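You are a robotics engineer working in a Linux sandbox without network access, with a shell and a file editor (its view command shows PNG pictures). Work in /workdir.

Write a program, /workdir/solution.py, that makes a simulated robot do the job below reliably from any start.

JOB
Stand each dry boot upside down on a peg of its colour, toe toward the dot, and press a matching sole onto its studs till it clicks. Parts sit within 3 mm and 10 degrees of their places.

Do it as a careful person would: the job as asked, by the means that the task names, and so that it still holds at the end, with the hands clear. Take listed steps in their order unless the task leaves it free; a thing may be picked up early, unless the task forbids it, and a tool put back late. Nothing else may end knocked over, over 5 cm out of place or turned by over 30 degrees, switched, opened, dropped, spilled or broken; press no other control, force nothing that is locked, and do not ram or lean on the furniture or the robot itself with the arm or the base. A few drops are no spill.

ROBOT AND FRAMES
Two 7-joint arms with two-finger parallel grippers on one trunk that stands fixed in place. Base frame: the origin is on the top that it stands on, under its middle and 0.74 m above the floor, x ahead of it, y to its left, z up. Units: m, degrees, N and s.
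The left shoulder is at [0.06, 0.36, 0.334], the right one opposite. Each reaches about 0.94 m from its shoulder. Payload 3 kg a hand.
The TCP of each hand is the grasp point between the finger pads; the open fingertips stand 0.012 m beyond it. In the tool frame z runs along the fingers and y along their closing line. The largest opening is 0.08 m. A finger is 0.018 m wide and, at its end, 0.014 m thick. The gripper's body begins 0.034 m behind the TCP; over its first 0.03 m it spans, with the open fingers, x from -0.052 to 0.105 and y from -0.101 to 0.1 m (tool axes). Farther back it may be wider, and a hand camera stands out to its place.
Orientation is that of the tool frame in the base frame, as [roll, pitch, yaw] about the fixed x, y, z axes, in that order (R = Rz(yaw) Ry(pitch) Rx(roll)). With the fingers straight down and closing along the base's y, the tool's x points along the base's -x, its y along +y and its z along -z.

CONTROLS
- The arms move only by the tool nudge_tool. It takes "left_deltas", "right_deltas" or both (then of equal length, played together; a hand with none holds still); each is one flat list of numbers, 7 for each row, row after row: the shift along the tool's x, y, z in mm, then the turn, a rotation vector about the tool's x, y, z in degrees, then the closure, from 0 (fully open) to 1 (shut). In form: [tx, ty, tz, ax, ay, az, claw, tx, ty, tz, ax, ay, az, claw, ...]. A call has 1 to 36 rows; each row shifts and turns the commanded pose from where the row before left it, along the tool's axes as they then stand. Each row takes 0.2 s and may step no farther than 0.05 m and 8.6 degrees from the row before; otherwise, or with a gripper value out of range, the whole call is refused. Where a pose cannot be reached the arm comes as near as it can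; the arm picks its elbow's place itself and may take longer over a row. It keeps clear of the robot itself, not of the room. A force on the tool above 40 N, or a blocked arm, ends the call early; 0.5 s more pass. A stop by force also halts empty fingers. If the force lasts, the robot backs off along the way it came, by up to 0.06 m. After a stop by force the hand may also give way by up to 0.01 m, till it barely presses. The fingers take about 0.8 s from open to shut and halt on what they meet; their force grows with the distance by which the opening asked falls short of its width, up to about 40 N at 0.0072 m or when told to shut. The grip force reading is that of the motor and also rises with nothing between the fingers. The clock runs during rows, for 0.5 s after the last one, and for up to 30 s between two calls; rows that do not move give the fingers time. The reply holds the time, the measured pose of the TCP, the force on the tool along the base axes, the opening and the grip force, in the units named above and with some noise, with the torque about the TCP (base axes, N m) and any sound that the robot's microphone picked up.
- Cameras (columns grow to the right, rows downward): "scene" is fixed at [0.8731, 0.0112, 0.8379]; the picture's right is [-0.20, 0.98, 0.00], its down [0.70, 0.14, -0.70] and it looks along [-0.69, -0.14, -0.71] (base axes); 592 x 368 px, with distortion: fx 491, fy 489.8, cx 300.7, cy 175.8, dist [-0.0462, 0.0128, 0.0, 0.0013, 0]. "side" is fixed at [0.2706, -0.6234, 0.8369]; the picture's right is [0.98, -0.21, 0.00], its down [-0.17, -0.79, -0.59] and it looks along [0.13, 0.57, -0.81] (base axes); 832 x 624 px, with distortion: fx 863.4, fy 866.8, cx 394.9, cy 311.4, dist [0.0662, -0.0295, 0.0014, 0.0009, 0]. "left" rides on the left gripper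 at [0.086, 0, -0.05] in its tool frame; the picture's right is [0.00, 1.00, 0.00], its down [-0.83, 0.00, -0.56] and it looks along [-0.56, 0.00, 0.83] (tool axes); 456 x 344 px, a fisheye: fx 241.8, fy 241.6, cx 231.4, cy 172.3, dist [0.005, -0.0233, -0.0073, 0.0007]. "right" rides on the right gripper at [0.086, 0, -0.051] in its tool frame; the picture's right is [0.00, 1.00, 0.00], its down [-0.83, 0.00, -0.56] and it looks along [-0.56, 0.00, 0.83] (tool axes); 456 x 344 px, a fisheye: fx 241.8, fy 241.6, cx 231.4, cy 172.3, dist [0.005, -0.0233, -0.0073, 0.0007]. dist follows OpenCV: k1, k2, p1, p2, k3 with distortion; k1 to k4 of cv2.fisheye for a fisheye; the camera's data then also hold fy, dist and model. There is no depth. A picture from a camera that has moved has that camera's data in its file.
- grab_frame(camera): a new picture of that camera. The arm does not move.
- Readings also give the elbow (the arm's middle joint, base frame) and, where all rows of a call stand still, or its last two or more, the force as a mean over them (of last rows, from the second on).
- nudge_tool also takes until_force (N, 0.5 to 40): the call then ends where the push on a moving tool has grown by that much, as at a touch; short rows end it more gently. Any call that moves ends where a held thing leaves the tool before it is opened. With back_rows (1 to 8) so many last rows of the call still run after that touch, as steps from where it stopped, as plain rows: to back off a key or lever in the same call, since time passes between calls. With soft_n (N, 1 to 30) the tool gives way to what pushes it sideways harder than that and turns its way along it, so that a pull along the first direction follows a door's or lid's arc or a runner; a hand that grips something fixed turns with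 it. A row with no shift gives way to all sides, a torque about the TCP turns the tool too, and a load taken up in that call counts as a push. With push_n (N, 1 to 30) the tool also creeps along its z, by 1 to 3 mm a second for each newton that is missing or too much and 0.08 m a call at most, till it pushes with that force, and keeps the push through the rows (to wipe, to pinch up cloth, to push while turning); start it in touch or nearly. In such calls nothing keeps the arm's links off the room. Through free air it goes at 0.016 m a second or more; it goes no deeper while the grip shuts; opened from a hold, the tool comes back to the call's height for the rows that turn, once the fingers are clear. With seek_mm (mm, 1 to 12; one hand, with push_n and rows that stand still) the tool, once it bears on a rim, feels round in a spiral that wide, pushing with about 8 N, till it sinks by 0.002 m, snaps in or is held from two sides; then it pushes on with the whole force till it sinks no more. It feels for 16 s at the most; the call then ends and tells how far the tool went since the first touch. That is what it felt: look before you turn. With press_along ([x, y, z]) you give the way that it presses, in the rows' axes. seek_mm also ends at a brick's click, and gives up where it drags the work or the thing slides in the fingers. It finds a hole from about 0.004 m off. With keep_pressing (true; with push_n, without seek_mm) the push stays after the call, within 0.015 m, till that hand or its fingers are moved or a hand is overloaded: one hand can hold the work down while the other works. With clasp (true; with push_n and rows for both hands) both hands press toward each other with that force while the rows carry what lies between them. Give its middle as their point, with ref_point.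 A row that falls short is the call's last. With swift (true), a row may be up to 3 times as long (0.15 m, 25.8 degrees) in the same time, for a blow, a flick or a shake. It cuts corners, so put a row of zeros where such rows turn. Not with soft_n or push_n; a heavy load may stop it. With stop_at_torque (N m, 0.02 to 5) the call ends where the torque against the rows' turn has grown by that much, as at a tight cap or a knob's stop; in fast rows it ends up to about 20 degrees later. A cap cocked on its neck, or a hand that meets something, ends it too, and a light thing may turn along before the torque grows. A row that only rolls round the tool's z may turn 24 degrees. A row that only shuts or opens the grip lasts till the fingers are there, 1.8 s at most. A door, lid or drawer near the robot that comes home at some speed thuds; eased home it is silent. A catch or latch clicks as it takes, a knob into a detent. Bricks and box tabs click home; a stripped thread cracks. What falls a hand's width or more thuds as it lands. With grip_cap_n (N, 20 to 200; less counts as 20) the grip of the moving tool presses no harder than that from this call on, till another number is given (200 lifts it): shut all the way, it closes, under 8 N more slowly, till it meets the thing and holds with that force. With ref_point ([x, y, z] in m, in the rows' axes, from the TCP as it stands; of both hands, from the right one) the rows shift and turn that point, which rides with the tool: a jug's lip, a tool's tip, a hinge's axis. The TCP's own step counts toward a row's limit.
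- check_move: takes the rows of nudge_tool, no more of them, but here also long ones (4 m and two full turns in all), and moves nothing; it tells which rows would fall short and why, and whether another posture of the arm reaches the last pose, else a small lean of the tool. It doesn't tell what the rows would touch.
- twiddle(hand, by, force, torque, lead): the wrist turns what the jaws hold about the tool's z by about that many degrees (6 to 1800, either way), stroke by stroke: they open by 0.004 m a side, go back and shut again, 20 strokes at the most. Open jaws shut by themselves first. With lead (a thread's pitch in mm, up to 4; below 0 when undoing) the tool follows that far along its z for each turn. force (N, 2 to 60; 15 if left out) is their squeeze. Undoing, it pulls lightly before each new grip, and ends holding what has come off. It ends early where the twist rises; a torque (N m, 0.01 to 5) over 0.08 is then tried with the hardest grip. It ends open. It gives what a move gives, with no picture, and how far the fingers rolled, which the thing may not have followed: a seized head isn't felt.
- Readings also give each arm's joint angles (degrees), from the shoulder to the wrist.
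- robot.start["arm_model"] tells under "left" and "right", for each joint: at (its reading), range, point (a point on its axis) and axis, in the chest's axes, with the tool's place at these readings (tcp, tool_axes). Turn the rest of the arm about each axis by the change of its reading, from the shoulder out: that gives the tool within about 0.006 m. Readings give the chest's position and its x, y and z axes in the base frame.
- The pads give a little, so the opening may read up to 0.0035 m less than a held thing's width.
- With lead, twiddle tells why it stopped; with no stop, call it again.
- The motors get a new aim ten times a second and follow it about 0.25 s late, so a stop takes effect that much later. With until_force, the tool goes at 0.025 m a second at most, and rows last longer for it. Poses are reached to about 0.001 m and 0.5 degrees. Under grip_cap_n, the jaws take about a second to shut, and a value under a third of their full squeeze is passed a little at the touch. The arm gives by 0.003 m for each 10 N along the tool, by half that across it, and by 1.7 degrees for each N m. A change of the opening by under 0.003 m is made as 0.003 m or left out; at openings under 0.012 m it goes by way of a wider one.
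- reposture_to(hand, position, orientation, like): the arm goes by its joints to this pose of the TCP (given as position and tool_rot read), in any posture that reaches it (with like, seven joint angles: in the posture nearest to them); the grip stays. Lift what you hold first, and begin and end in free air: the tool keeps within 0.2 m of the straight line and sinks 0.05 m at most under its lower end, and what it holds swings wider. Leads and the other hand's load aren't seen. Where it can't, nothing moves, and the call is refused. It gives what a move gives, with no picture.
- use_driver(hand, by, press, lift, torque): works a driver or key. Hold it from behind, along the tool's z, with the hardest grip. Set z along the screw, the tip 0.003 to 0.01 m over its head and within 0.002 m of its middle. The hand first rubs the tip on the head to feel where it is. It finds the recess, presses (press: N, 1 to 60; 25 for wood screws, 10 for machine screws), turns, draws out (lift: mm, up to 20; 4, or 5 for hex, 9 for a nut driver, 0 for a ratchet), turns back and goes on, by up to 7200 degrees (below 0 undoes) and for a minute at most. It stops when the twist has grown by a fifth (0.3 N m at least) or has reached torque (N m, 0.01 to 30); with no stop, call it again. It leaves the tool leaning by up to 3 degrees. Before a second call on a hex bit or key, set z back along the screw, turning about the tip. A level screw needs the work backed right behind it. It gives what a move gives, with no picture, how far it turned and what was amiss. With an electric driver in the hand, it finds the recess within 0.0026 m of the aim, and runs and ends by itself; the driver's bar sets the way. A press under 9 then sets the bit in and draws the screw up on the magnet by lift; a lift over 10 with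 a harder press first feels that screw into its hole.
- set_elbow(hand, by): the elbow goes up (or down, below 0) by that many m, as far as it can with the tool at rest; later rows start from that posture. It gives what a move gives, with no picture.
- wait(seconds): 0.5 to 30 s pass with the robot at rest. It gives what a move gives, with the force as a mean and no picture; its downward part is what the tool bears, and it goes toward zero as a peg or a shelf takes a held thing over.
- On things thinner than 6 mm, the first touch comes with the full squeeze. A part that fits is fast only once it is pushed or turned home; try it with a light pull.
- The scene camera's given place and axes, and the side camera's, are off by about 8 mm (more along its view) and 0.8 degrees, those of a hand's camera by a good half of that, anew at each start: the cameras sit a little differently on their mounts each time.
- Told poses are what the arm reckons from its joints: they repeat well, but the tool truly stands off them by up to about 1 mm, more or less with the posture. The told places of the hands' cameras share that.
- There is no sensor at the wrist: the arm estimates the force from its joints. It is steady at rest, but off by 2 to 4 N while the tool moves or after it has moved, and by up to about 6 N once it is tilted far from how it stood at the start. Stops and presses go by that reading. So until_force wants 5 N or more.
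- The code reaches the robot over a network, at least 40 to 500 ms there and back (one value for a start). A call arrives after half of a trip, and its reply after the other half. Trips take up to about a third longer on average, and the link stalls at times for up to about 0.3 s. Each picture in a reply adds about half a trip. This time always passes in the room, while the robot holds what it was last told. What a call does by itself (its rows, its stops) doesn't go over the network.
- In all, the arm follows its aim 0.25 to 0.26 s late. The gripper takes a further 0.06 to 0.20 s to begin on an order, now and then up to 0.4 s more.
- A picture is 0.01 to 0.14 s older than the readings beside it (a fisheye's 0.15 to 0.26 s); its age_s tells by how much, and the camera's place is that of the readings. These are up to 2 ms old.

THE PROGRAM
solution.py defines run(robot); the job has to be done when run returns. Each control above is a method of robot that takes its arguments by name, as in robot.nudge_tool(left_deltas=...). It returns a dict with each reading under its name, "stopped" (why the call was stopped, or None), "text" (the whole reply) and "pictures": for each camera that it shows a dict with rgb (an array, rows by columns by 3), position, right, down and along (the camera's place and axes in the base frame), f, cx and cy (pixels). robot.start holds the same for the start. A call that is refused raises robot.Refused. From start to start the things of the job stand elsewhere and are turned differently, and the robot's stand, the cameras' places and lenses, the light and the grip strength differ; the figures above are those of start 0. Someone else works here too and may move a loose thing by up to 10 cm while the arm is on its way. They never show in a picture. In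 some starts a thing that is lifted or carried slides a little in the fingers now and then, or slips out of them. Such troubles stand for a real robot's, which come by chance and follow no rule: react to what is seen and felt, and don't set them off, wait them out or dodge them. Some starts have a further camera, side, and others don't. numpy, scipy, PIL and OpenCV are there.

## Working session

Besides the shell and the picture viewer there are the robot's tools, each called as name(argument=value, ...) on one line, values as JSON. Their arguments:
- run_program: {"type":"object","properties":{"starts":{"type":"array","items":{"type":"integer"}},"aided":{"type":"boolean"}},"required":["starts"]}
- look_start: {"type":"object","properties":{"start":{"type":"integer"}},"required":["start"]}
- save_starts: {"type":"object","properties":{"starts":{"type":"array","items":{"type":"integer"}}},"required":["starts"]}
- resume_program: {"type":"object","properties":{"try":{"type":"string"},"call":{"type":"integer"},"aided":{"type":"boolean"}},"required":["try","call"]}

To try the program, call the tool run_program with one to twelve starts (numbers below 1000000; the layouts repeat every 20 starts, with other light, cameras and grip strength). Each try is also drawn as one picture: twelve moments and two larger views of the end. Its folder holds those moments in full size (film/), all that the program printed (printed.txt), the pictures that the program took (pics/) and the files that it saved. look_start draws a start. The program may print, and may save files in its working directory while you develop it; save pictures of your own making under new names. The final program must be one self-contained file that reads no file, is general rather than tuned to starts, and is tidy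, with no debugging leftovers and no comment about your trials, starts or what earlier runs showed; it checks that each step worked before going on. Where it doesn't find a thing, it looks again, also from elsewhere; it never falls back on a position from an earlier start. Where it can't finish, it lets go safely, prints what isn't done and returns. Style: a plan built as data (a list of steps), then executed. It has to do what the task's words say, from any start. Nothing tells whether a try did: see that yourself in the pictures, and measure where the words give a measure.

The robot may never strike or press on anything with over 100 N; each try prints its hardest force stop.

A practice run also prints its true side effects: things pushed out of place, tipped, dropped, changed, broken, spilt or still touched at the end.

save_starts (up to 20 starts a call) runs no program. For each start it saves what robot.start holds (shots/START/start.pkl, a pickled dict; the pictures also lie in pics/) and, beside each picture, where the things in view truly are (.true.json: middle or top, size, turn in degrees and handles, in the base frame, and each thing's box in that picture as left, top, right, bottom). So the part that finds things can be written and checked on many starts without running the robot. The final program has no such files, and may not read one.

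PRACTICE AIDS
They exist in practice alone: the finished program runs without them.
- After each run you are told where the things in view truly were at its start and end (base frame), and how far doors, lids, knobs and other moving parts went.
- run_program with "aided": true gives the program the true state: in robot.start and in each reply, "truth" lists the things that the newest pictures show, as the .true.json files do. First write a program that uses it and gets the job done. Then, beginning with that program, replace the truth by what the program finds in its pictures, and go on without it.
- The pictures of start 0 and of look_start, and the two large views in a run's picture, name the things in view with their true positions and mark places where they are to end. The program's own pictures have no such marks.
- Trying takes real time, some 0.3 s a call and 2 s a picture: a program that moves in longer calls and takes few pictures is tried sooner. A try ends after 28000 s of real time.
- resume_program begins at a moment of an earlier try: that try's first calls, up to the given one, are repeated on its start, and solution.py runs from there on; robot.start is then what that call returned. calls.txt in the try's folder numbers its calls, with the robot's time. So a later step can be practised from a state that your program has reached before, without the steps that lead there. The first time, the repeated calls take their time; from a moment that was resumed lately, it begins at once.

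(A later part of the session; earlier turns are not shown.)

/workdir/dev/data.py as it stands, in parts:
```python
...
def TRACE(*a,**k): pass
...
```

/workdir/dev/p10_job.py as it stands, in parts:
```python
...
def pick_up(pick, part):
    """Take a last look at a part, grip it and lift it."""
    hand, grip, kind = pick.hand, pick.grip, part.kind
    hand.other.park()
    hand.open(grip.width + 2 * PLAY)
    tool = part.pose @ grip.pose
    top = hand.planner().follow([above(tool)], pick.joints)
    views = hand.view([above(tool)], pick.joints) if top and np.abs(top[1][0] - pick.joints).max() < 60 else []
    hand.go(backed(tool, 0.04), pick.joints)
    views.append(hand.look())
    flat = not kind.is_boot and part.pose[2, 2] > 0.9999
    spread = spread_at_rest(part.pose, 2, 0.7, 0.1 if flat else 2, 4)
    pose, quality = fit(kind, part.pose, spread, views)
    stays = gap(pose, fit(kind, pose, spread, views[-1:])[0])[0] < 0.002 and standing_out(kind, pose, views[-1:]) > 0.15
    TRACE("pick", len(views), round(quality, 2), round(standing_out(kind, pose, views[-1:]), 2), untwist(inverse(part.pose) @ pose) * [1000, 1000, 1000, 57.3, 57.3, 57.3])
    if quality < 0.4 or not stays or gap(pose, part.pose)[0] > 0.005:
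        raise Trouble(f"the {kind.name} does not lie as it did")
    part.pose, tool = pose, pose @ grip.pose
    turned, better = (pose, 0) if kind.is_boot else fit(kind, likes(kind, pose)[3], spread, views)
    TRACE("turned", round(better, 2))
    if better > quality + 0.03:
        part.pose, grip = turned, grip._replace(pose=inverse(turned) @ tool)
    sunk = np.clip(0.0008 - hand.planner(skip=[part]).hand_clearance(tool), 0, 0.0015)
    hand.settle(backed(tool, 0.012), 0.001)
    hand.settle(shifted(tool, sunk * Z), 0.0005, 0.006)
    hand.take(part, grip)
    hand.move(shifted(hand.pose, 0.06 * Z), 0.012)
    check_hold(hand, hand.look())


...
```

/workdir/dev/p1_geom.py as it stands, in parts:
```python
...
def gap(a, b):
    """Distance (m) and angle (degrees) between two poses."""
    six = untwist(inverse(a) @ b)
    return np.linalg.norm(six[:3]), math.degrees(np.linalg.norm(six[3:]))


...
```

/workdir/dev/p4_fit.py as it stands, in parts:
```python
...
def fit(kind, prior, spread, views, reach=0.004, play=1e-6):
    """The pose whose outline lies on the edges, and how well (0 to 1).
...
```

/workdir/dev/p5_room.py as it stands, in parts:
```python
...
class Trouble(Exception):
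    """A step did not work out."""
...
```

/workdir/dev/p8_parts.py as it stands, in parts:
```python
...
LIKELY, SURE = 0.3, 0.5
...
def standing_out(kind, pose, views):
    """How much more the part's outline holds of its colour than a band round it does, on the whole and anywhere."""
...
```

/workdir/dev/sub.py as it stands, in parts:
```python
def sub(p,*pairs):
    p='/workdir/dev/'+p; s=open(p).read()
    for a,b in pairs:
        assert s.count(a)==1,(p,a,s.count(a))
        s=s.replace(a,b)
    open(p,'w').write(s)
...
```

```bash
cd /workdir/dev; cat p7_find.py p8_parts.py; cat build.sh final.py devrun.py sub.py
```

```text
# ---------------------------------------------------------------- finding the mat, the block and its marks

PLAN_CORNER, PLAN_GRAIN, PLAN_SIZE = np.array([0.0, -0.55]), 0.002, (320, 550)
MARKS = np.array([[x, y, 0] for x in (DOT_X, PEG_X) for y in PEG_YS])
MARK_RADII = np.repeat([0.005, 0.008], len(PEG_YS))


def balance(camera, views):
    """Take the mat, the one big bluish thing before the robot, for the camera's grey."""
    tints = []
    for view in views:
        pixels = view.project(np.mgrid[0.16:0.5:0.005, -0.3:0.3:0.005, MAT_TOP:1].reshape(3, -1).T)[None]
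        tints.append(sample(view.raw_tint, pixels)[0][sample(view.free, pixels)[0] > 0])
    tints = np.vstack(tints)
    camera.white = np.median(tints[tints[:, 1] > np.percentile(tints[:, 1], 85) - 0.05], 0)


def ground_plan(views, colour, z):
    """Seen from above, how much each place at a height has a colour, as a mean over the views."""
    grid = np.mgrid[:PLAN_SIZE[0], :PLAN_SIZE[1]].transpose(1, 2, 0) * PLAN_GRAIN + PLAN_CORNER
    grid = np.dstack([grid, np.full(PLAN_SIZE, z)])
    total, count = np.zeros(PLAN_SIZE), 1e-3
    for view in views:
        pixels = view.project(grid)
        weight = sample(view.free, pixels) / np.sum((grid - view.eye) ** 2, -1) ** 2
        total, count = total + weight * sample(view.likeness(colour), pixels), count + weight
    return (total / count).astype(np.float32)


def on_plan(plan, points):
    return sample(plan, (points[..., 1::-1] - PLAN_CORNER[::-1]) / PLAN_GRAIN)


def best_overlay(layers, pose):
    """The level pose near a given one at which weighted points score highest on their plans, and that score."""
    steps = np.mgrid[-3:4, -3:4, -3:4].reshape(3, -1).T
    for size in (0.004, 0.0015, 0.0005):
        poses = np.array([shifted(pose, [x, y, 0]) @ frame(turn(Z, 300 * yaw)) for x, y, yaw in size * steps])
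        score = sum(on_plan(plan, carry_balls(poses, points)) @ points[:, 3] for plan, points in layers)
        pose = poses[score.argmax()]
    return pose, score.max()


def border(half):
    """Points just within a rectangle's sides, weighing 1 in all, and just without, weighing -1."""
    corners = np.array([[1, 1, 0], [1, -1, 0], [-1, -1, 0], [-1, 1, 0], [1, 1, 0]])
    return np.vstack([balls(a * np.r_[half + out, 0], b * np.r_[half + out, 0], -np.sign(out) / 160, 20)
                      for out in (-0.004, -0.0015, 0.0015, 0.004) for a, b in zip(corners, corners[1:])])


def rectangle(plan, half, z):
    """The middle and the turn at which a rectangle best fills a patch of the plan, with y along its length."""
    size = int(2.4 * half.max() / PLAN_GRAIN) | 1
    offsets = (np.mgrid[:size, :size].transpose(1, 2, 0) - size // 2) * PLAN_GRAIN
    found = []
    for yaw in range(-90, 90, 5):
        beyond = (np.abs(offsets @ turn(Z, yaw)[:2, :2]) - half).max(-1)
        inside, around = beyond < 0, (beyond > 0) & (beyond < 0.02)
        stencil = (inside / inside.sum() - around / around.sum()).astype(np.float32)
        score = cv2.filter2D(plan, -1, stencil, borderType=cv2.BORDER_CONSTANT)
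        place = np.array(np.unravel_index(score.argmax(), score.shape)) * PLAN_GRAIN + PLAN_CORNER
        found.append((score.max(), frame(turn(Z, yaw), np.r_[place, z])))
    return max(found, key=lambda option: option[0])[1]


def find_mat(views):
    plan = np.maximum(ground_plan(views, "mat", MAT_TOP), ground_plan(views, "blue", MAT_TOP))
    pose, score = best_overlay([(plan, border(MAT_HALF))], rectangle(plan, MAT_HALF, MAT_TOP))
    if score < 0.15:
        raise Trouble("the mat was not found")
    return pose


def rough_blocks(views):
    """The two frames, half a turn apart, that the block may have."""
    wood, blue, pink = (ground_plan(views, colour, BLOCK_TOP) for colour in ("wood", "blue", "pink"))
    marked = cv2.GaussianBlur(np.maximum(blue, pink), (0, 0), 1.5)
    spots = np.c_[MARKS, np.full(len(MARKS), 0.25)]
    pose, score = best_overlay([(wood, border(BLOCK_HALF)), (marked, spots)], rectangle(wood, BLOCK_HALF, BLOCK_TOP))
    if score < 0.3:
        raise Trouble("the peg block was not found")
    return [pose, pose @ frame(turn(Z, 180), (PEG_X + DOT_X) * X)]


def peg_colours(block, views):
    dots = carry(block, MARKS[:len(PEG_YS)])
    bluer = sum(sample(view.likeness("blue") - view.likeness("pink"), view.project(dots)[None])[0] for view in views)
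    return ["blue" if value > 0 else "pink" for value in bluer]


def strongest(view, likeness, centre, reach):
    """The middle of the strongest spot within reach of a level place."""
    offsets = np.mgrid[-24:25, -24:25, 0:1][..., 0].transpose(1, 2, 0) * 0.001
    patch = cv2.GaussianBlur(sample(likeness, view.project(centre + offsets)), (0, 0), 4)
    patch = patch * (np.linalg.norm(offsets, axis=-1) < reach)
    return centre + offsets.reshape(-1, 3)[patch.argmax()] if patch.max() > 0.15 else centre


def fit_marks(block, views, camera=None, yaw_spread=5.0):
    """Fit the block's frame, and the camera's mount if one is given, to the rims of the dots and rings.

    Returns the frame and, for each mark, the share of its rim that lies where it should."""
    start, values = block, np.zeros(11)
    spread = np.r_[0.01, 0.01, 0.001 if camera else 0.0004, math.radians(yaw_spread), 0.0003, [0.006] * 3, [0.01] * 3]
    free = 11 if camera else 5

    def place(values):
        if camera:
            camera.mount = camera.told_mount @ twist(values[5:])
        return shifted(start, values[:3]) @ twist([0, 0, 0, 0, 0, values[3]])

    def misses(values, rims):
        block = place(values)
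        return np.concatenate([np.linalg.norm(view.on_level(pixels, block[2, 3]) - carry(block, MARKS[index]), axis=1)
                               - MARK_RADII[index] - values[4] for view, pixels, index in rims])

    likenesses = [view.likeness("mark") for view in views]
    for reach, scale in ((0.004, 0.006), (0.004, 0.0015), (0.002, 0.0004), (0.0012, 0.0003)):
        rims = []
        for view, likeness in zip(views, likenesses):
            centres = carry(block, MARKS)
            if camera and scale > 0.005:
                coloured = np.maximum(view.likeness("blue"), view.likeness("pink"))
                centres = [strongest(view, coloured, centre, 0.017) for centre in centres]
            found = [view.disc_edges(likeness, centre, radius, reach) for centre, radius in zip(centres, MARK_RADII)]
            rims.append((view, np.vstack(found), np.repeat(np.arange(len(MARKS)), [len(pixels) for pixels in found])))
        if sum(len(rim[1]) for rim in rims) < 12:
            return start, np.zeros(len(MARKS))

        def residuals(some):
            miss = misses(np.r_[some, values[free:]], rims) / scale
            return np.r_[miss / np.sqrt(1 + miss ** 2), some / spread[:free]]

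        values[:free] = least_squares(residuals, values[:free], x_scale=spread[:free], max_nfev=20).x
        block = place(values)
    fitting = np.abs(misses(values, rims)) < 0.0006
    return block, np.bincount(np.concatenate([rim[2] for rim in rims]), fitting, len(MARKS)) / (28 * len(views))


# ---------------------------------------------------------------- finding the loose parts

LIKELY, SURE = 0.3, 0.5
NEAR, VIEW_PLAY = 0.035, 0.0006
ARM_FOOT = 0.06, 0.36


def nearest_views(views, room, point, count=3):
    """The views, nearest first, in which nothing hides a place."""
    around = point + 0.008 * np.vstack([np.eye(3), -np.eye(3)])
    views = [view for view in views if view.sees(around).all() and room.is_open(point, view.eye)]
    return sorted(views, key=lambda view: np.linalg.norm(view.eye - point))[:count]


def sightings(kind, views, room):
    """Places with a spot of about the part's colour and size, the plainest first."""
    plan = ground_plan(views, kind.colour, 0.016 if kind.is_boot else 0.009)
    spots = cv2.GaussianBlur(plan, (0, 0), 3.5) - cv2.GaussianBlur(plan, (0, 0), 11)
    peaks = np.argwhere((spots == cv2.dilate(spots, np.ones((17, 17)))) & (spots > 0.1))
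    places = [np.r_[peak * PLAN_GRAIN + PLAN_CORNER, 0] for peak in sorted(peaks, key=lambda peak: -spots[tuple(peak)])]
    places = [place + (room.support(place) + 0.008) * Z for place in places]
    return [place for place in places
            if room.fixed_distance(place) > 0 and np.linalg.norm(np.abs(place[:2]) - ARM_FOOT) > 0.08]


def spread_at_rest(pose, across, height, tilt, yaw):
    """A prior's spread in the part's axes, from that in the room's."""
    upward = pose[2, :3] ** 2
    return np.r_[across + (height - across) * upward, tilt + (yaw - tilt) * upward]


def standing_out(kind, pose, views):
    """How much more the part's outline holds of its colour than a band round it does, on the whole and anywhere."""
    values = []
    for view in views:
        mask, likeness = kind.silhouette(pose, view), view.likeness(kind.colour)
        away = cv2.distanceTransform(1 - mask, cv2.DIST_L2, 3)
        inside = likeness[mask * view.free > 0]
        band = likeness[(away > 2.5) & (away < 3 + 0.005 / view.pixel_size(pose[:3, 3])) & (view.free > 0)]
        if len(band) and len(inside):
            values.append(inside.mean() - (band.mean() + np.percentile(band, 93)) / 2)
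    return np.mean(values) if values else 0.0


def resting_poses(kind, place, views, room):
    """For each way in which a part can lie or lean near a place, the two poses that best cover its colour."""
    likenesses = [view.likeness(kind.colour).astype(np.float32) for view in views]
    shifts, yaws = np.mgrid[-3:4, -3:4, 0:1].reshape(3, -1).T * 0.003, np.arange(0, 360, 15)
    rests = [(rest, room.support(place)) for rest in kind.rests]
    if not kind.is_boot:
        lowest = min(room.support(place + 0.02 * way) for way in (X, -X, Y, -Y))
        rests += [(turn(axis, lean), lowest) for axis in (X, Y) for lean in (22, -22)]
    for rest, level in rests:
        middle = np.r_[place[:2], level - kind.lowest(frame(rest, -rest @ kind.middle))]
        rots = turn(Z, yaws) @ rest
        points = ((kind.filling - kind.middle) @ rots.transpose(0, 2, 1))[:, None] + (middle + shifts)[:, None]
        score = sum(sample(likeness, view.project(points.reshape(-1, len(kind.filling), 3))).mean(1)
                    for view, likeness in zip(views, likenesses)).reshape(len(yaws), -1)
        best = score.max(1).argmax()
        far = np.abs((yaws - yaws[best] + 180) % 360 - 180) > 80
        for index in (best, (score.max(1) * far).argmax()):
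            yield frame(rots[index], middle + shifts[score[index].argmax()] - rots[index] @ kind.middle)


def identify(kind, place, views, room):
    """The pose of a part that rests near a place, from trying every way it can lie, and how well it fits."""
    def fitted(start, across, yaw, reach):
        pose, quality = fit(kind, start, spread_at_rest(start, across, 3, 8, yaw), views, reach, VIEW_PLAY)
        on_edge = not kind.is_boot and abs(pose[2, 2]) < 0.7
        return pose, quality * (0.8 if on_edge else 1)

    found = [fitted(start, 6, 15, 0.005) for start in resting_poses(kind, place, views, room)]
    found += [fitted(start, 3, 8, 0.004) for start in likes(kind, best_of(found)[0])]
    pose, quality = best_of(found)
    return pose, quality * ramp(standing_out(kind, pose, views), 0.1, 0.4)


def likes(kind, pose):
    """A pose, and those in which a sole has nearly the same outline."""
    if kind.is_boot:
        return [pose]
    middle = frame(pos=0.0036 * Z)
    return [pose] + [pose @ middle @ frame(turn(axis, 180)) @ inverse(middle) for axis in (X, Y, Z)]


def laid_flat(kind, pose, room):
    """The pose set down on the top beneath it, if it is all but there."""
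    middle = carry(pose, kind.middle)
    level = room.support(middle)
    if not kind.is_boot and pose[2, 2] > math.cos(math.radians(9)) and abs(pose[2, 3] - level) < 0.003:
        return frame(turn(Z, heading(pose[:3, 0])), np.r_[pose[:2, 3], level])
    sunk = level - kind.lowest(pose)
    return shifted(pose, sunk * Z) if 0 < sunk < 0.003 else pose


def lying(kind, views, room):
    """The parts of a kind that lie about and are not yet known."""
    def unexplained():
        return [view.without(room.at_pegs() + room.loose(kind)) for view in views]

    for place in sightings(kind, unexplained(), room)[:5]:
        seen = nearest_views(unexplained(), room, place)
        if seen:
            pose, quality = identify(kind, place, seen, room)
            yield Part(kind, laid_flat(kind, pose, room), quality)


def caught(kind, views, room):
    """The parts of a kind that hang at a peg without having been put there."""
    for peg in range(4):
        place = room.place_for(kind, peg)
        seen = nearest_views(views, room, place[:3, 3] + 0.012 * Z, 2)
        if seen and sum(part.peg == peg for part in room.parts) == (0 if kind.is_boot else 1):
            turned = [place @ frame(turn(Z, yaw)) for yaw in range(0, 360, 20)]
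            starts = turned if kind.is_boot else [shifted(place, STUD * Z)]
            start = max(starts, key=lambda start: standing_out(kind, start, seen))
            if standing_out(kind, start, seen) > 0.2:
                pose, quality = fit(kind, start, (4, 4, 4, 10, 10, 15), seen, 0.006)
                yield Part(kind, pose, quality * ramp(standing_out(kind, pose, seen), 0.1, 0.4))


def take_stock(room, views, doubted=None):
    """Bring the list of loose parts up to date; a doubted one and its like close by are measured anew."""
    for part in room.loose():
        seen = nearest_views(views, room, part.middle, 2)
        again = doubted and part.kind is doubted.kind and np.linalg.norm(part.middle - doubted.middle) < NEAR
        if again or seen and standing_out(part.kind, part.pose, seen) < 0.1:
            room.parts.remove(part)
    for kind in KINDS:
        for part in itertools.chain(caught(kind, views, room), lying(kind, views, room)):
            known = [old.middle for old in room.parts if old.kind is kind]
            if part.quality > LIKELY and all(np.linalg.norm(part.middle - middle) > 0.012 for middle in known):
                room.parts.append(part)


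cd /workdir/dev; cat p1_geom.py p2_arm.py p3_see.py p4_fit.py p5_room.py p6_hand.py p7_find.py p8_parts.py p9_grip.py p10_job.py spy.py devrun.py > ../solution.py; python3 -m pyflakes ../solution.py 2>/dev/null; python3 -c "exec(open('/workdir/solution.py').read())"
import re,sys
P="p0_head p1_geom p2_arm p3_see p4_fit p5_room p6_hand p7_find p8_parts p9_grip p10_job".split()
src=''.join(open(f'/workdir/dev/{p}.py').read() for p in P)
src=''.join(l for l in src.splitlines(True) if 'TRACE' not in l)
open(sys.argv[1],'w').write(src.rstrip('\n')+'\n')
SPY = CELL = None
def TRACE(*a):
    print(' ', round(SPY.last['t']), len(SPY.log), *[np.round(x, 3 if np.abs(x).max() < 1.01 and len(x) == 3 else 2 if np.abs(x).max() < 1.01 else 1) if isinstance(x, np.ndarray) else x for x in a])
_run = run
_init = Cell.__init__
def _cell(self, robot):
    global CELL
    _init(self, robot); CELL = self
Cell.__init__ = _cell
def run(robot):
    global SPY
    SPY = Spy(robot)
    try: _run(SPY)
    finally: SPY.save()
def sub(p,*pairs):
    p='/workdir/dev/'+p; s=open(p).read()
    for a,b in pairs:
        assert s.count(a)==1,(p,a,s.count(a))
        s=s.replace(a,b)
    open(p,'w').write(s)
def func(p,name,new):
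    """replace a top-level function"""
    import re
    p='/workdir/dev/'+p; s=open(p).read()
    m=re.search(r'^def '+name+r'\(.*?(?=^\S|\Z)',s,re.S|re.M); assert m,name
    open(p,'w').write(s[:m.start()]+new.strip('\n')+'\n\n\n'+s[m.end():])
```

```bash
cd /workdir/dev; python3 - <<'E'
from sub import *
sub('p10_job.py',
('''    stays = gap(pose, fit(kind, pose, spread, views[-1:])[0])[0] < 0.002 and standing_out(kind, pose, views[-1:]) > 0.15
    TRACE("pick", len(views), round(quality, 2), ''','''    latest, plain = fit(kind, pose, spread, views[-1:])
    stays = gap(pose, latest)[0] < 0.002 and (plain > SURE or standing_out(kind, pose, views[-1:]) > 0.15)
    TRACE("pick", len(views), round(quality, 2), round(plain, 2), '''),
('''> 0.005:
        raise Trouble(f"the {kind.name} does not lie as it did")''','''> 0.005:
        hand.shunned.append(tool)
        raise Trouble(f"the {kind.name} does not lie as it did")'''))
E
cat t9.py; cd ..; grep -n "call 367" -B6 -A3 runs/024_start1521/trace.txt | cut -c1-330; python3 dev/t9.py 024_start1521 362 372 left
```

```text
exec(open('/workdir/dev/data.py').read())
run=sys.argv[1]; a,b=int(sys.argv[2]),int(sys.argv[3])
D=pickle.load(open(f'/workdir/runs/{run}/log.pkl','rb'))
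n=0
for name,kw,r in D['calls']:
    if r is None: continue
    n+=1
    if a<=n<=b and name!='grab_frame':
        h=kw.get('hand') or ('left' if 'left_deltas' in kw else 'right' if 'right_deltas' in kw else sys.argv[4])
        print(n,r['t'],name,h,{k:(np.round(v,2) if k=='press_along' else v) for k,v in kw.items() if k in('push_n','until_force','press_along','seek_mm')},len(kw.get(h+'_deltas',[]))//7,r[h+'_position'],r[h+'_tool_rot'],r[h+'_contact_force'],r[h+'_moment'],r[h+'_opening'],r[h+'_joint angles'],(r['stopped'] or '')[:40])
66-  561 78 touch [ 0.9 -1.   1.2] [-0.1, 0.7, 6.8]
67-  566 78 push 25 True [ 1.7 -1.5 -1.9] [-0.1, 3.1, 18.5]
68-  574 80 marks [0.36 0.34 0.   0.55 0.27 0.12 0.16 0.21] [ 0.049 -0.327 -0.067] -0.4
69-  574 80 in place brown sole 0.71 [ 1.   0.1  0.  -2.9  3.   0.7]
70-  590 82 plan brown sole 0.93 [ 0.2   -0.315  0.004] [0. 0. 1.] None
71-  590 82 bring out ('right', 180, 19, 0.02) ('left', 264, array([0.035 , 0.0606, 0.    ]))
72:   @ 625.4 call 367 nudge_tool stopped in row 10 (left hand): the force on the tool passed its limit at 40 N (the readings are from after the stop); the commanded pose is now the measured one None
73-  646 84 plan brown sole 0.92 [ 0.212 -0.291  0.004] [0. 0. 1.] None
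74-  646 84 bring out ('left', 206, 11, 0.02) ('left', 270, array([0.035 , 0.0606, 0.    ]))
75-  703 86 plan brown sole 0.91 [ 0.244 -0.235  0.004] [0. 0. 1.] ('left', 249, 0, (False, 3))
363 616.5 nudge_tool left {} 1 [0.2391, -0.2429, 0.1484] [179.9, 10.8, 59.7] [1.3, 0.7, -0.6] [-0.01, 0.01, -0.24] 0.0 [52.3, 26.5, 20.6, 115.7, -1.6, 32.2, -48.7] 
364 618.2 reposture_to left {} 0 [0.2263, -0.3125, 0.0589] [173.5, 22.9, 28.5] [0.6, 1.9, 0.1] [-0.17, 0.13, -0.09] 0.0 [40.6, 51.8, 35.6, 100.7, -10.7, 26.1, -78.2] 
365 620.4 nudge_tool left {'until_force': 12} 7 [0.2152, -0.3245, 0.0301] [173.3, 23.6, 28.7] [1.1, -0.3, 0.1] [0.25, 0.28, -0.22] 0.0 [43.3, 56.4, 34.3, 97.2, -11.3, 24.3, -77.8] 
366 622.7 nudge_tool left {'push_n': 7, 'press_along': array([ 0.39, -0.11,  0.91])} 8 [0.2153, -0.3253, 0.0269] [173.3, 23.7, 28.6] [-0.5, 0.3, 7.9] [0.18, 0.24, -0.23] 0.0 [43.4, 56.9, 34.2, 96.9, -11.5, 24.1, -77.9] 
367 625.4 nudge_tool left {'until_force': 20, 'push_n': 7, 'press_along': array([ 0.39, -0.11,  0.91])} 18 [0.2327, -0.2944, 0.0251] [173.3, 23.7, 28.8] [-0.3, 1.0, 0.8] [0.0, 0.18, -0.07] 0.0 [38.8, 54.5, 35.3, 102.9, -11.6, 21.8, -79.8] stopped in row 10 (left hand): the force
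368 627.3 nudge_tool left {} 6 [0.2335, -0.2948, 0.0657] [173.2, 23.7, 28.8] [-0.4, 0.3, -2.3] [-0.15, 0.1, -0.13] 0.0 [36.6, 49.9, 37.7, 105.0, -10.6, 24.6, -79.1] 
369 629.7 reposture_to left {} 0 [0.5745, 0.1158, 0.2117] [179.6, 0.8, 110.1] [-1.5, -1.4, -1.2] [0.2, -0.14, 0.04] 0.0 [7.2, 12.5, 18.6, 122.4, -5.2, 45.0, -40.9] 
370 631.8 reposture_to left {} 0 [0.4394, 0.5202, 0.3602] [-179.8, 0.1, -159.8] [0.9, 1.1, -3.1] [0.03, 0.02, 0.02] 0.0 [-22.5, -25.1, -0.4, 140.2, 0.1, 64.8, -2.8] 
371 634.5 reposture_to right {} 0 [0.2706, -0.2856, 0.0559] [-179.7, -44.1, 179.7] [-2.6, -3.6, 0.4] [0.25, -0.3, -0.33] 0.0277 [13.8, 11.7, -0.3, 157.2, 11.4, 55.0, 3.3] 
372 635.7 wait left {} 0 [0.44, 0.5198, 0.3602] [180.0, 0.0, -160.1] [0.5, 1.5, -2.6] [-0.1, -0.05, 0.03] 0.0 [-22.5, -25.0, -0.3, 140.0, -0.1, 64.9, -2.8] 
```

```bash
cd /workdir; bash dev/build.sh; python3 dev/final.py /tmp/final.py; awk 'length>120' /tmp/final.py; python3 -m py_compile /tmp/final.py
```

```text
(no output)
```

run_program(starts=[1567,2000,2021,2043,2067,2090,2112,2133,2155,2176,2199,2214], aided=true)

```text
start 1567: the program ran to its end; ended at 1080 s after 593 calls; force stops 0; side effects: none; picture: runs/025_start1567/film.png
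truly, at the start (base frame, m): dry blue boot middle [0.222, -0.304, 0.02], turned 17.0 degrees; dry blue boot middle [0.316, 0.038, 0.02], turned -120.0 degrees; dry pink boot middle [0.318, -0.236, 0.018], turned 66.0 degrees; dry pink boot middle [0.228, 0.103, 0.018], turned 106.0 degrees; large black sole middle [0.311, -0.167, 0.015], turned 81.0 degrees; large black sole middle [0.123, -0.152, 0.006], turned -126.0 degrees; small brown sole middle [0.313, -0.069, 0.015], turned -123.0 degrees; small brown sole middle [0.203, -0.421, 0.006], turned -110.0 degrees; clay doughnut middle [0.11, -0.68, 0.009], turned -90.0 degrees; small work board middle [0.275, -0.1, 0.005], turned 90.0 degrees; peg block middle [0.227, -0.1, 0.04], turned 90.0 degrees; charm tin middle [0.1, -0.77, 0.01], turned 80.0 degrees
truly, at the end (base frame, m): dry blue boot middle [0.222, -0.166, 0.072], turned 90.0 degrees; dry blue boot middle [0.223, -0.121, 0.072], turned 90.0 degrees; dry pink boot middle [0.221, -0.077, 0.068], turned 91.0 degrees; dry pink boot middle [0.221, -0.034, 0.068], turned 90.0 degrees; large black sole middle [0.224, -0.121, 0.095], turned 90.0 degrees; large black sole middle [0.224, -0.166, 0.095], turned 90.0 degrees; small brown sole middle [0.223, -0.033, 0.086], turned 90.0 degrees; small brown sole middle [0.223, -0.077, 0.086], turned 90.0 degrees

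start 2000: the program ran to its end; ended at 906 s after 590 calls; force stops 0; side effects: none; picture: runs/025_start2000/film.png
truly, at the start (base frame, m): dry blue boot middle [0.222, -0.254, 0.02], turned 17.0 degrees; dry blue boot middle [0.316, 0.088, 0.02], turned -120.0 degrees; dry pink boot middle [0.318, -0.186, 0.018], turned 66.0 degrees; dry pink boot middle [0.228, 0.153, 0.018], turned 106.0 degrees; large black sole middle [0.119, 0.052, 0.006], turned -173.0 degrees; large black sole middle [0.406, -0.088, 0.006], turned 121.0 degrees; small brown sole middle [0.343, 0.25, 0.006], turned -23.0 degrees; small brown sole middle [0.123, -0.217, 0.006], turned 94.0 degrees; small work board middle [0.275, -0.05, 0.005], turned 90.0 degrees
truly, at the end (base frame, m): dry blue boot middle [0.223, -0.117, 0.072], turned 90.0 degrees; dry blue boot middle [0.223, -0.072, 0.072], turned 90.0 degrees; dry pink boot middle [0.222, 0.016, 0.068], turned 91.0 degrees; dry pink boot middle [0.221, -0.029, 0.068], turned 90.0 degrees; large black sole middle [0.224, -0.117, 0.095], turned 90.0 degrees; large black sole middle [0.225, -0.072, 0.095], turned 90.0 degrees; small brown sole middle [0.223, 0.016, 0.086], turned 90.0 degrees; small brown sole middle [0.223, -0.029, 0.086], turned 90.0 degrees

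start 2021: the program ran to its end; ended at 2060 s after 897 calls; force stops 3, the hardest at 41 N; side effects: none; picture: runs/025_start2021/film.png
truly, at the start (base frame, m): dry blue boot middle [0.322, -0.254, 0.02], turned 17.0 degrees; dry blue boot middle [0.416, 0.088, 0.02], turned -120.0 degrees; dry pink boot middle [0.418, -0.186, 0.018], turned 66.0 degrees; dry pink boot middle [0.328, 0.153, 0.018], turned 107.0 degrees; large black sole middle [0.416, -0.067, 0.015], turned 148.0 degrees; large black sole middle [0.266, -0.184, 0.012], turned 47.0 degrees; small brown sole middle [0.216, -0.063, 0.006], turned 69.0 degrees; small brown sole middle [0.199, -0.316, 0.006], turned -83.0 degrees; small work board middle [0.375, -0.05, 0.005], turned 90.0 degrees; peg block middle [0.327, -0.05, 0.04], turned 90.0 degrees
truly, at the end (base frame, m): dry blue boot middle [0.323, -0.116, 0.072], turned 90.0 degrees; dry blue boot middle [0.323, -0.072, 0.072], turned 91.0 degrees; dry pink boot middle [0.321, -0.028, 0.068], turned 88.0 degrees; dry pink boot middle [0.321, 0.016, 0.068], turned 90.0 degrees; large black sole middle [0.324, -0.071, 0.095], turned 90.0 degrees; large black sole middle [0.324, -0.116, 0.095], turned 91.0 degrees; small brown sole middle [0.323, -0.029, 0.086], turned 89.0 degrees; small brown sole middle [0.323, 0.015, 0.086], turned 90.0 degrees; clay doughnut middle [0.21, -0.63, 0.009], turned -90.0 degrees

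start 2043: the program ran to its end; ended at 1196 s after 656 calls; force stops 1, the hardest at 40 N; side effects: none; picture: runs/025_start2043/film.png
truly, at the start (base frame, m): dry blue boot middle [0.222, -0.154, 0.02], turned 17.0 degrees; dry blue boot middle [0.316, 0.188, 0.02], turned -120.0 degrees; dry pink boot middle [0.318, -0.086, 0.018], turned 66.0 degrees; dry pink boot middle [0.228, 0.253, 0.018], turned 106.0 degrees; large black sole middle [0.112, -0.011, 0.006], turned 113.0 degrees; large black sole middle [0.109, 0.097, 0.006], turned -45.0 degrees; small brown sole middle [0.278, 0.356, 0.006], turned 80.0 degrees; small brown sole middle [0.331, 0.093, 0.015], turned -152.0 degrees
truly, at the end (base frame, m): dry blue boot middle [0.223, 0.029, 0.072], turned 90.0 degrees; dry blue boot middle [0.222, -0.015, 0.072], turned 89.0 degrees; dry pink boot middle [0.221, 0.073, 0.068], turned 90.0 degrees; dry pink boot middle [0.222, 0.118, 0.068], turned 98.0 degrees; large black sole middle [0.223, -0.015, 0.095], turned 90.0 degrees; large black sole middle [0.225, 0.03, 0.095], turned 90.0 degrees; small brown sole middle [0.223, 0.119, 0.086], turned 95.0 degrees; small brown sole middle [0.223, 0.074, 0.086], turned 90.0 degrees

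start 2067: the program ran to its end; ended at 909 s after 580 calls; force stops 0; side effects: none; picture: runs/025_start2067/film.png
truly, at the start (base frame, m): dry blue boot middle [0.222, -0.304, 0.02], turned 17.0 degrees; dry blue boot middle [0.316, 0.038, 0.02], turned -120.0 degrees; dry pink boot middle [0.318, -0.236, 0.018], turned 66.0 degrees; dry pink boot middle [0.228, 0.103, 0.018], turned 106.0 degrees; large black sole middle [0.311, -0.167, 0.015], turned 81.0 degrees; large black sole middle [0.123, -0.152, 0.006], turned -126.0 degrees; small brown sole middle [0.313, -0.069, 0.015], turned -123.0 degrees; small brown sole middle [0.203, -0.421, 0.006], turned -110.0 degrees; small work board middle [0.275, -0.1, 0.005], turned 90.0 degrees; peg block middle [0.227, -0.1, 0.04], turned 90.0 degrees
truly, at the end (base frame, m): dry blue boot middle [0.223, -0.167, 0.072], turned 90.0 degrees; dry blue boot middle [0.223, -0.122, 0.072], turned 90.0 degrees; dry pink boot middle [0.222, -0.078, 0.068], turned 90.0 degrees; dry pink boot middle [0.222, -0.034, 0.068], turned 90.0 degrees; large black sole middle [0.225, -0.167, 0.095], turned 90.0 degrees; large black sole middle [0.225, -0.122, 0.095], turned 90.0 degrees; small brown sole middle [0.223, -0.034, 0.086], turned 90.0 degrees; small brown sole middle [0.223, -0.079, 0.086], turned 90.0 degrees

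start 2090: the program ran to its end; ended at 1122 s after 675 calls; force stops 0; side effects: none; picture: runs/025_start2090/film.png
truly, at the start (base frame, m): dry blue boot middle [0.172, -0.154, 0.02], turned 17.0 degrees; dry blue boot middle [0.266, 0.188, 0.02], turned -120.0 degrees; dry pink boot middle [0.268, -0.086, 0.018], turned 66.0 degrees; dry pink boot middle [0.178, 0.253, 0.018], turned 106.0 degrees; large black sole middle [0.283, -0.019, 0.015], turned 80.0 degrees; large black sole middle [0.192, -0.275, 0.006], turned -169.0 degrees; small brown sole middle [0.091, 0.151, 0.006], turned 9.0 degrees; small brown sole middle [0.27, 0.09, 0.015], turned 38.0 degrees
truly, at the end (base frame, m): dry blue boot middle [0.174, -0.017, 0.072], turned 88.0 degrees; dry blue boot middle [0.174, 0.027, 0.072], turned 89.0 degrees; dry pink boot middle [0.172, 0.072, 0.068], turned 90.0 degrees; dry pink boot middle [0.172, 0.116, 0.068], turned 90.0 degrees; large black sole middle [0.175, -0.017, 0.095], turned 90.0 degrees; large black sole middle [0.176, 0.027, 0.095], turned 90.0 degrees; small brown sole middle [0.174, 0.116, 0.086], turned 90.0 degrees; small brown sole middle [0.173, 0.072, 0.086], turned 90.0 degrees

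start 2112: the program ran to its end; ended at 765 s after 525 calls; force stops 0; side effects: none; picture: runs/025_start2112/film.png
truly, at the start (base frame, m): dry blue boot middle [0.272, -0.204, 0.02], turned 17.0 degrees; dry blue boot middle [0.366, 0.138, 0.02], turned -120.0 degrees; dry pink boot middle [0.368, -0.136, 0.018], turned 66.0 degrees; dry pink boot middle [0.278, 0.203, 0.018], turned 107.0 degrees; large black sole middle [0.433, -0.044, 0.012], turned -82.0 degrees; large black sole middle [0.419, 0.041, 0.015], turned 72.0 degrees; small brown sole middle [0.458, 0.229, 0.006], turned -149.0 degrees; small brown sole middle [0.147, -0.214, 0.006], turned 26.0 degrees; small work board middle [0.325, 0.0, 0.005], turned 90.0 degrees; peg block middle [0.277, 0.0, 0.04], turned 90.0 degrees
truly, at the end (base frame, m): dry blue boot middle [0.273, -0.067, 0.072], turned 90.0 degrees; dry blue boot middle [0.273, -0.023, 0.072], turned 89.0 degrees; dry pink boot middle [0.272, 0.021, 0.068], turned 89.0 degrees; dry pink boot middle [0.272, 0.065, 0.068], turned 89.0 degrees; large black sole middle [0.275, -0.023, 0.095], turned 90.0 degrees; large black sole middle [0.275, -0.067, 0.095], turned 90.0 degrees; small brown sole middle [0.273, 0.065, 0.086], turned 89.0 degrees; small brown sole middle [0.273, 0.021, 0.086], turned 90.0 degrees

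start 2133: the program ran to its end; ended at 852 s after 585 calls; force stops 0; side effects: none; picture: runs/025_start2133/film.png
truly, at the start (base frame, m): dry blue boot middle [0.222, -0.104, 0.02], turned 17.0 degrees; dry blue boot middle [0.316, 0.238, 0.02], turned -120.0 degrees; dry pink boot middle [0.318, -0.036, 0.018], turned 66.0 degrees; dry pink boot middle [0.228, 0.303, 0.018], turned 106.0 degrees; large black sole middle [0.221, 0.227, 0.015], turned 109.0 degrees; large black sole middle [0.107, -0.195, 0.006], turned 167.0 degrees; small brown sole middle [0.36, 0.034, 0.015], turned -104.0 degrees; small brown sole middle [0.421, -0.126, 0.006], turned 166.0 degrees; small work board middle [0.275, 0.1, 0.005], turned 90.0 degrees; peg block middle [0.227, 0.1, 0.04], turned 90.0 degrees
truly, at the end (base frame, m): dry blue boot middle [0.224, 0.034, 0.072], turned 90.0 degrees; dry blue boot middle [0.224, 0.079, 0.072], turned 91.0 degrees; dry pink boot middle [0.222, 0.123, 0.068], turned 92.0 degrees; dry pink boot middle [0.222, 0.167, 0.068], turned 91.0 degrees; large black sole middle [0.226, 0.034, 0.095], turned 90.0 degrees; large black sole middle [0.225, 0.079, 0.095], turned 90.0 degrees; small brown sole middle [0.224, 0.123, 0.086], turned 90.0 degrees; small brown sole middle [0.224, 0.167, 0.086], turned 90.0 degrees

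start 2155: the program ran to its end; ended at 1009 s after 607 calls; force stops 0; side effects: none; picture: runs/025_start2155/film.png
truly, at the start (base frame, m): dry blue boot middle [0.222, -0.254, 0.02], turned 17.0 degrees; dry blue boot middle [0.316, 0.088, 0.02], turned -120.0 degrees; dry pink boot middle [0.318, -0.186, 0.018], turned 66.0 degrees; dry pink boot middle [0.228, 0.153, 0.018], turned 106.0 degrees; large black sole middle [0.416, 0.21, 0.006], turned 0.0 degrees; large black sole middle [0.289, -0.354, 0.006], turned 144.0 degrees; small brown sole middle [0.143, -0.157, 0.006], turned 10.0 degrees; small brown sole middle [0.123, 0.014, 0.006], turned 162.0 degrees; small work board middle [0.275, -0.05, 0.005], turned 90.0 degrees
truly, at the end (base frame, m): dry blue boot middle [0.223, -0.117, 0.072], turned 90.0 degrees; dry blue boot middle [0.223, -0.072, 0.072], turned 90.0 degrees; dry pink boot middle [0.221, 0.016, 0.068], turned 90.0 degrees; dry pink boot middle [0.221, -0.029, 0.068], turned 89.0 degrees; large black sole middle [0.225, -0.117, 0.095], turned 90.0 degrees; large black sole middle [0.225, -0.072, 0.095], turned 89.0 degrees; small brown sole middle [0.223, -0.029, 0.086], turned 90.0 degrees; small brown sole middle [0.223, 0.016, 0.086], turned 89.0 degrees

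start 2176: the program ran to its end; ended at 1043 s after 637 calls; force stops 0; side effects: none; picture: runs/025_start2176/film.png
truly, at the start (base frame, m): dry blue boot middle [0.222, -0.154, 0.02], turned 17.0 degrees; dry blue boot middle [0.316, 0.188, 0.02], turned -120.0 degrees; dry pink boot middle [0.318, -0.086, 0.018], turned 66.0 degrees; dry pink boot middle [0.228, 0.253, 0.018], turned 107.0 degrees; large black sole middle [0.1, 0.235, 0.006], turned 124.0 degrees; large black sole middle [0.415, 0.021, 0.006], turned 110.0 degrees; small brown sole middle [0.39, 0.169, 0.01], turned -138.0 degrees; small brown sole middle [0.148, 0.038, 0.006], turned 102.0 degrees
truly, at the end (base frame, m): dry blue boot middle [0.223, -0.015, 0.072], turned 90.0 degrees; dry blue boot middle [0.223, 0.029, 0.072], turned 91.0 degrees; dry pink boot middle [0.221, 0.073, 0.068], turned 90.0 degrees; dry pink boot middle [0.221, 0.118, 0.068], turned 90.0 degrees; large black sole middle [0.225, 0.03, 0.095], turned 90.0 degrees; large black sole middle [0.225, -0.015, 0.095], turned 90.0 degrees; small brown sole middle [0.222, 0.118, 0.086], turned 90.0 degrees; small brown sole middle [0.222, 0.074, 0.086], turned 90.0 degrees

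start 2199: the program ran to its end; ended at 1019 s after 632 calls; force stops 0; side effects: none; picture: runs/025_start2199/film.png
truly, at the start (base frame, m): dry blue boot middle [0.222, -0.154, 0.02], turned 17.0 degrees; dry blue boot middle [0.316, 0.188, 0.02], turned -120.0 degrees; dry pink boot middle [0.318, -0.086, 0.018], turned 66.0 degrees; dry pink boot middle [0.228, 0.253, 0.018], turned 106.0 degrees; large black sole middle [0.336, 0.341, 0.006], turned -144.0 degrees; large black sole middle [0.131, 0.103, 0.006], turned -5.0 degrees; small brown sole middle [0.418, 0.011, 0.006], turned 140.0 degrees; small brown sole middle [0.127, 0.009, 0.006], turned -96.0 degrees; small work board middle [0.275, 0.05, 0.005], turned 90.0 degrees; peg block middle [0.227, 0.05, 0.04], turned 90.0 degrees
truly, at the end (base frame, m): dry blue boot middle [0.223, -0.015, 0.072], turned 91.0 degrees; dry blue boot middle [0.223, 0.029, 0.072], turned 90.0 degrees; dry pink boot middle [0.222, 0.073, 0.068], turned 91.0 degrees; dry pink boot middle [0.221, 0.117, 0.068], turned 90.0 degrees; large black sole middle [0.225, -0.014, 0.095], turned 91.0 degrees; large black sole middle [0.225, 0.03, 0.095], turned 90.0 degrees; small brown sole middle [0.223, 0.074, 0.086], turned 90.0 degrees; small brown sole middle [0.222, 0.118, 0.087], turned 90.0 degrees

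start 2214: the program ran to its end; ended at 928 s after 560 calls; force stops 0; side effects: none; picture: runs/025_start2214/film.png
truly, at the start (base frame, m): dry blue boot middle [0.222, -0.204, 0.02], turned 17.0 degrees; dry blue boot middle [0.316, 0.138, 0.02], turned -120.0 degrees; dry pink boot middle [0.318, -0.136, 0.018], turned 66.0 degrees; dry pink boot middle [0.228, 0.203, 0.018], turned 107.0 degrees; large black sole middle [0.397, 0.057, 0.006], turned -105.0 degrees; large black sole middle [0.381, -0.097, 0.012], turned -43.0 degrees; small brown sole middle [0.413, 0.125, 0.006], turned -170.0 degrees; small brown sole middle [0.112, -0.163, 0.006], turned 106.0 degrees; small work board middle [0.275, 0.0, 0.005], turned 90.0 degrees; peg block middle [0.227, 0.0, 0.04], turned 90.0 degrees
truly, at the end (base frame, m): dry blue boot middle [0.223, -0.067, 0.072], turned 89.0 degrees; dry blue boot middle [0.223, -0.023, 0.072], turned 90.0 degrees; dry pink boot middle [0.222, 0.022, 0.068], turned 93.0 degrees; dry pink boot middle [0.222, 0.065, 0.068], turned 89.0 degrees; large black sole middle [0.224, -0.023, 0.095], turned 90.0 degrees; large black sole middle [0.224, -0.067, 0.095], turned 90.0 degrees; small brown sole middle [0.223, 0.022, 0.086], turned 90.0 degrees; small brown sole middle [0.223, 0.065, 0.086], turned 90.0 degrees
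```

```bash
cd /workdir; for d in runs/025_start2021 runs/025_start2043; do echo "== $d"; grep -E "^[a-z]|   @ |SEEK|BOOT PUSH|SLID|not at|bring out|plan [bp][lr][ao]" $d/trace.txt | grep -v "^times" | cut -c1-150 ; done
```

```text
== runs/025_start2021
  203 31 BOOT PUSH {} [ 0.3 -0.4  2.2] [0.8, 0.0, 0.7]
  424 61 not at blue boot [ 0.32  -0.257  0.022] []
  548 76 plan brown sole 0.94 [ 0.216 -0.063  0.004] [0. 0. 1.] ('left', 264, 0, (False, 2))
  620 84 plan brown sole 0.92 [ 0.2   -0.315  0.004] [0. 0. 1.] None
  620 84 bring out ('right', 180, 19, 0.02) ('left', 264, array([0.035 , 0.0606, 0.    ]))
  686 86 not at brown sole [ 0.234 -0.257  0.004] []
  710 88 plan brown sole 0.92 [ 0.204 -0.312  0.004] [0. 0. 1.] None
  710 88 bring out ('right', 186, 11, 0.02) ('left', 265, array([0.035 , 0.0606, 0.    ]))
  779 90 not at brown sole [ 0.236 -0.255  0.004] []
  803 92 plan brown sole 0.92 [ 0.204 -0.316  0.004] [0. 0. 1.] None
  803 92 bring out ('right', 184, 11, 0.02) ('left', 264, array([0.035 , 0.0606, 0.    ]))
  870 94 not at brown sole [ 0.235 -0.258  0.004] []
  892 96 plan brown sole 0.91 [ 0.206 -0.314  0.004] [0. 0. 1.] None
  892 96 bring out ('right', 188, 11, 0.02) ('left', 265, array([0.035 , 0.0606, 0.    ]))
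  962 98 not at brown sole [ 0.239 -0.255  0.004] []
  986 100 plan brown sole 0.92 [ 0.207 -0.313  0.004] [0. 0. 1.] None
  986 100 bring out ('right', 189, 11, 0.02) ('left', 265, array([0.035 , 0.0606, 0.    ]))
  1055 102 not at brown sole [ 0.238 -0.254  0.004] []
  1076 104 plan brown sole 0.92 [ 0.212 -0.308  0.004] [0. 0. 1.] None
  1076 104 bring out ('left', 200, 11, 0.02) ('left', 264, array([0.035 , 0.0606, 0.    ]))
press a sole onto pink boot 2: the brown sole could not be brought into a good grip
  1143 106 not at brown sole [ 0.244 -0.25   0.004] []
  1166 108 plan brown sole 0.92 [ 0.218 -0.298  0.004] [0. 0. 1.] None
  1166 108 bring out ('left', 207, 11, 0.02) ('left', 268, array([0.035 , 0.0606, 0.    ]))
   @ 1205.9 call 536 nudge_tool stopped in row 3 (left hand): the force on the tool passed its limit at 41 N (the readings are from after the stop); t
  1229 110 plan brown sole 0.91 [ 0.217 -0.297  0.004] [0. 0. 1.] None
  1229 110 bring out ('left', 205, 11, 0.02) ('left', 268, array([0.  , 0.07, 0.  ]))
   @ 1270.9 call 554 nudge_tool stopped in row 5 (left hand): the force on the tool passed its limit at 40 N (the readings are from after the stop); t
  1294 112 plan brown sole 0.92 [ 0.215 -0.292  0.004] [0. 0. 1.] None
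  1294 112 bring out ('left', 207, 11, 0.02) ('left', 271, array([0.02  , 0.0346, 0.    ]))
   @ 1335.5 call 572 nudge_tool stopped in row 7 (left hand): the force on the tool passed its limit at 40 N (the readings are from after the stop); t
  1358 114 plan brown sole 0.93 [ 0.215 -0.293  0.004] [0. 0. 1.] None
  1358 114 bring out ('left', 205, 11, 0.02) ('left', 271, array([0.02  , 0.0346, 0.    ]))
  1424 116 not at brown sole [ 0.234 -0.261  0.004] []
  1449 118 plan brown sole 0.92 [ 0.212 -0.292  0.004] [0. 0. 1.] None
  1449 118 bring out ('left', 205, 11, 0.02) ('left', 282, array([0.035 , 0.0606, 0.    ]))
  1505 120 not at brown sole [ 0.244 -0.233  0.004] []
  1531 122 plan brown sole 0.92 [ 0.212 -0.293  0.004] [0. 0. 1.] None
  1531 122 bring out ('left', 204, 11, 0.02) ('left', 269, array([0.035 , 0.0606, 0.    ]))
press a sole onto pink boot 2: the brown sole could not be brought into a good grip
  1588 124 not at brown sole [ 0.244 -0.235  0.004] []
  1613 126 plan brown sole 0.92 [ 0.213 -0.296  0.004] [0. 0. 1.] None
  1613 126 bring out ('left', 205, 11, 0.02) ('left', 268, array([0.  , 0.07, 0.  ]))
  1679 128 plan brown sole 0.9 [ 0.213 -0.228  0.004] [0. 0. 1.] ('left', 243, 0, (False, 3))
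  1756 136 plan black sole 0.9 [ 0.415 -0.068  0.013] [0. 0. 1.] None
  1756 136 bring out ('right', 229, 34, 0.044) None
  1799 140 plan black sole 0.89 [ 0.428 -0.12   0.013] [0. 0. 1.] None
  1799 140 bring out ('right', 246, 11, 0.024) None
  1847 145 plan black sole 0.88 [ 0.429 -0.155  0.013] [0. 0. 1.] ('right', 259, 0, (False, 1))
  1924 154 plan black sole 0.73 [ 0.266 -0.183  0.011] [0.226 0.135 0.965] None
  1924 154 bring out ('left', 202, 39, 0.044) None
  1950 156 SLID 0.87 [ 0.3 -0.1 -0.1  2.5 -1.   0.5]
  1974 158 plan black sole 0.87 [0.32  0.091 0.013] [0. 0. 1.] ('right', 259, 0, (False, 0))
all done
== runs/025_start2043
  248 35 bring out ('right', 241, 3, 0.0195) None
   @ 432.5 call 236 nudge_tool stopped in row 6 (left hand): the held thing left the tool; the commanded pose is now the measured one None
stand blue boot 1 on its peg: the blue boot slipped out of the left hand
  442 55 not at blue boot [0.317 0.173 0.014] []
  455 57 bring out ('left', 229, 25, 0.04312) None
  714 86 plan brown sole 0.92 [0.331 0.091 0.013] [0. 0. 1.] None
  714 86 bring out ('left', 234, 27, 0.0366) None
  764 90 plan brown sole 0.94 [0.33  0.015 0.013] [0. 0. 1.] ('right', 263, 0, (False, 2))
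  857 98 plan brown sole 0.93 [0.277 0.356 0.004] [0. 0. 1.] None
  857 98 bring out ('left', 222, 19, 0.02) None
  905 103 plan brown sole 0.95 [0.329 0.155 0.013] [0. 0. 1.] ('right', 248, 0, (False, 3))
  948 108 SLID 0.92 [ 2.3  0.   0.4 -0.3 -0.  -0.3]
   @ 958.0 call 529 nudge_tool stopped in row 4 (right hand): the force on the tool passed its limit at 40 N (the readings are from after the stop); t
  983 112 plan black sole 0.91 [0.109 0.099 0.004] [0. 0. 1.] ('right', 243, 0, (False, 1))
  1059 120 plan black sole 0.94 [ 0.111 -0.011  0.004] [0. 0. 1.] None
  1059 120 bring out None ('left', 288, array([ 0.035 , -0.0606,  0.    ]))
  1113 122 plan black sole 0.85 [ 0.145 -0.071  0.004] [0. 0. 1.] ('left', 227, 0, (False, 0))
all done
```

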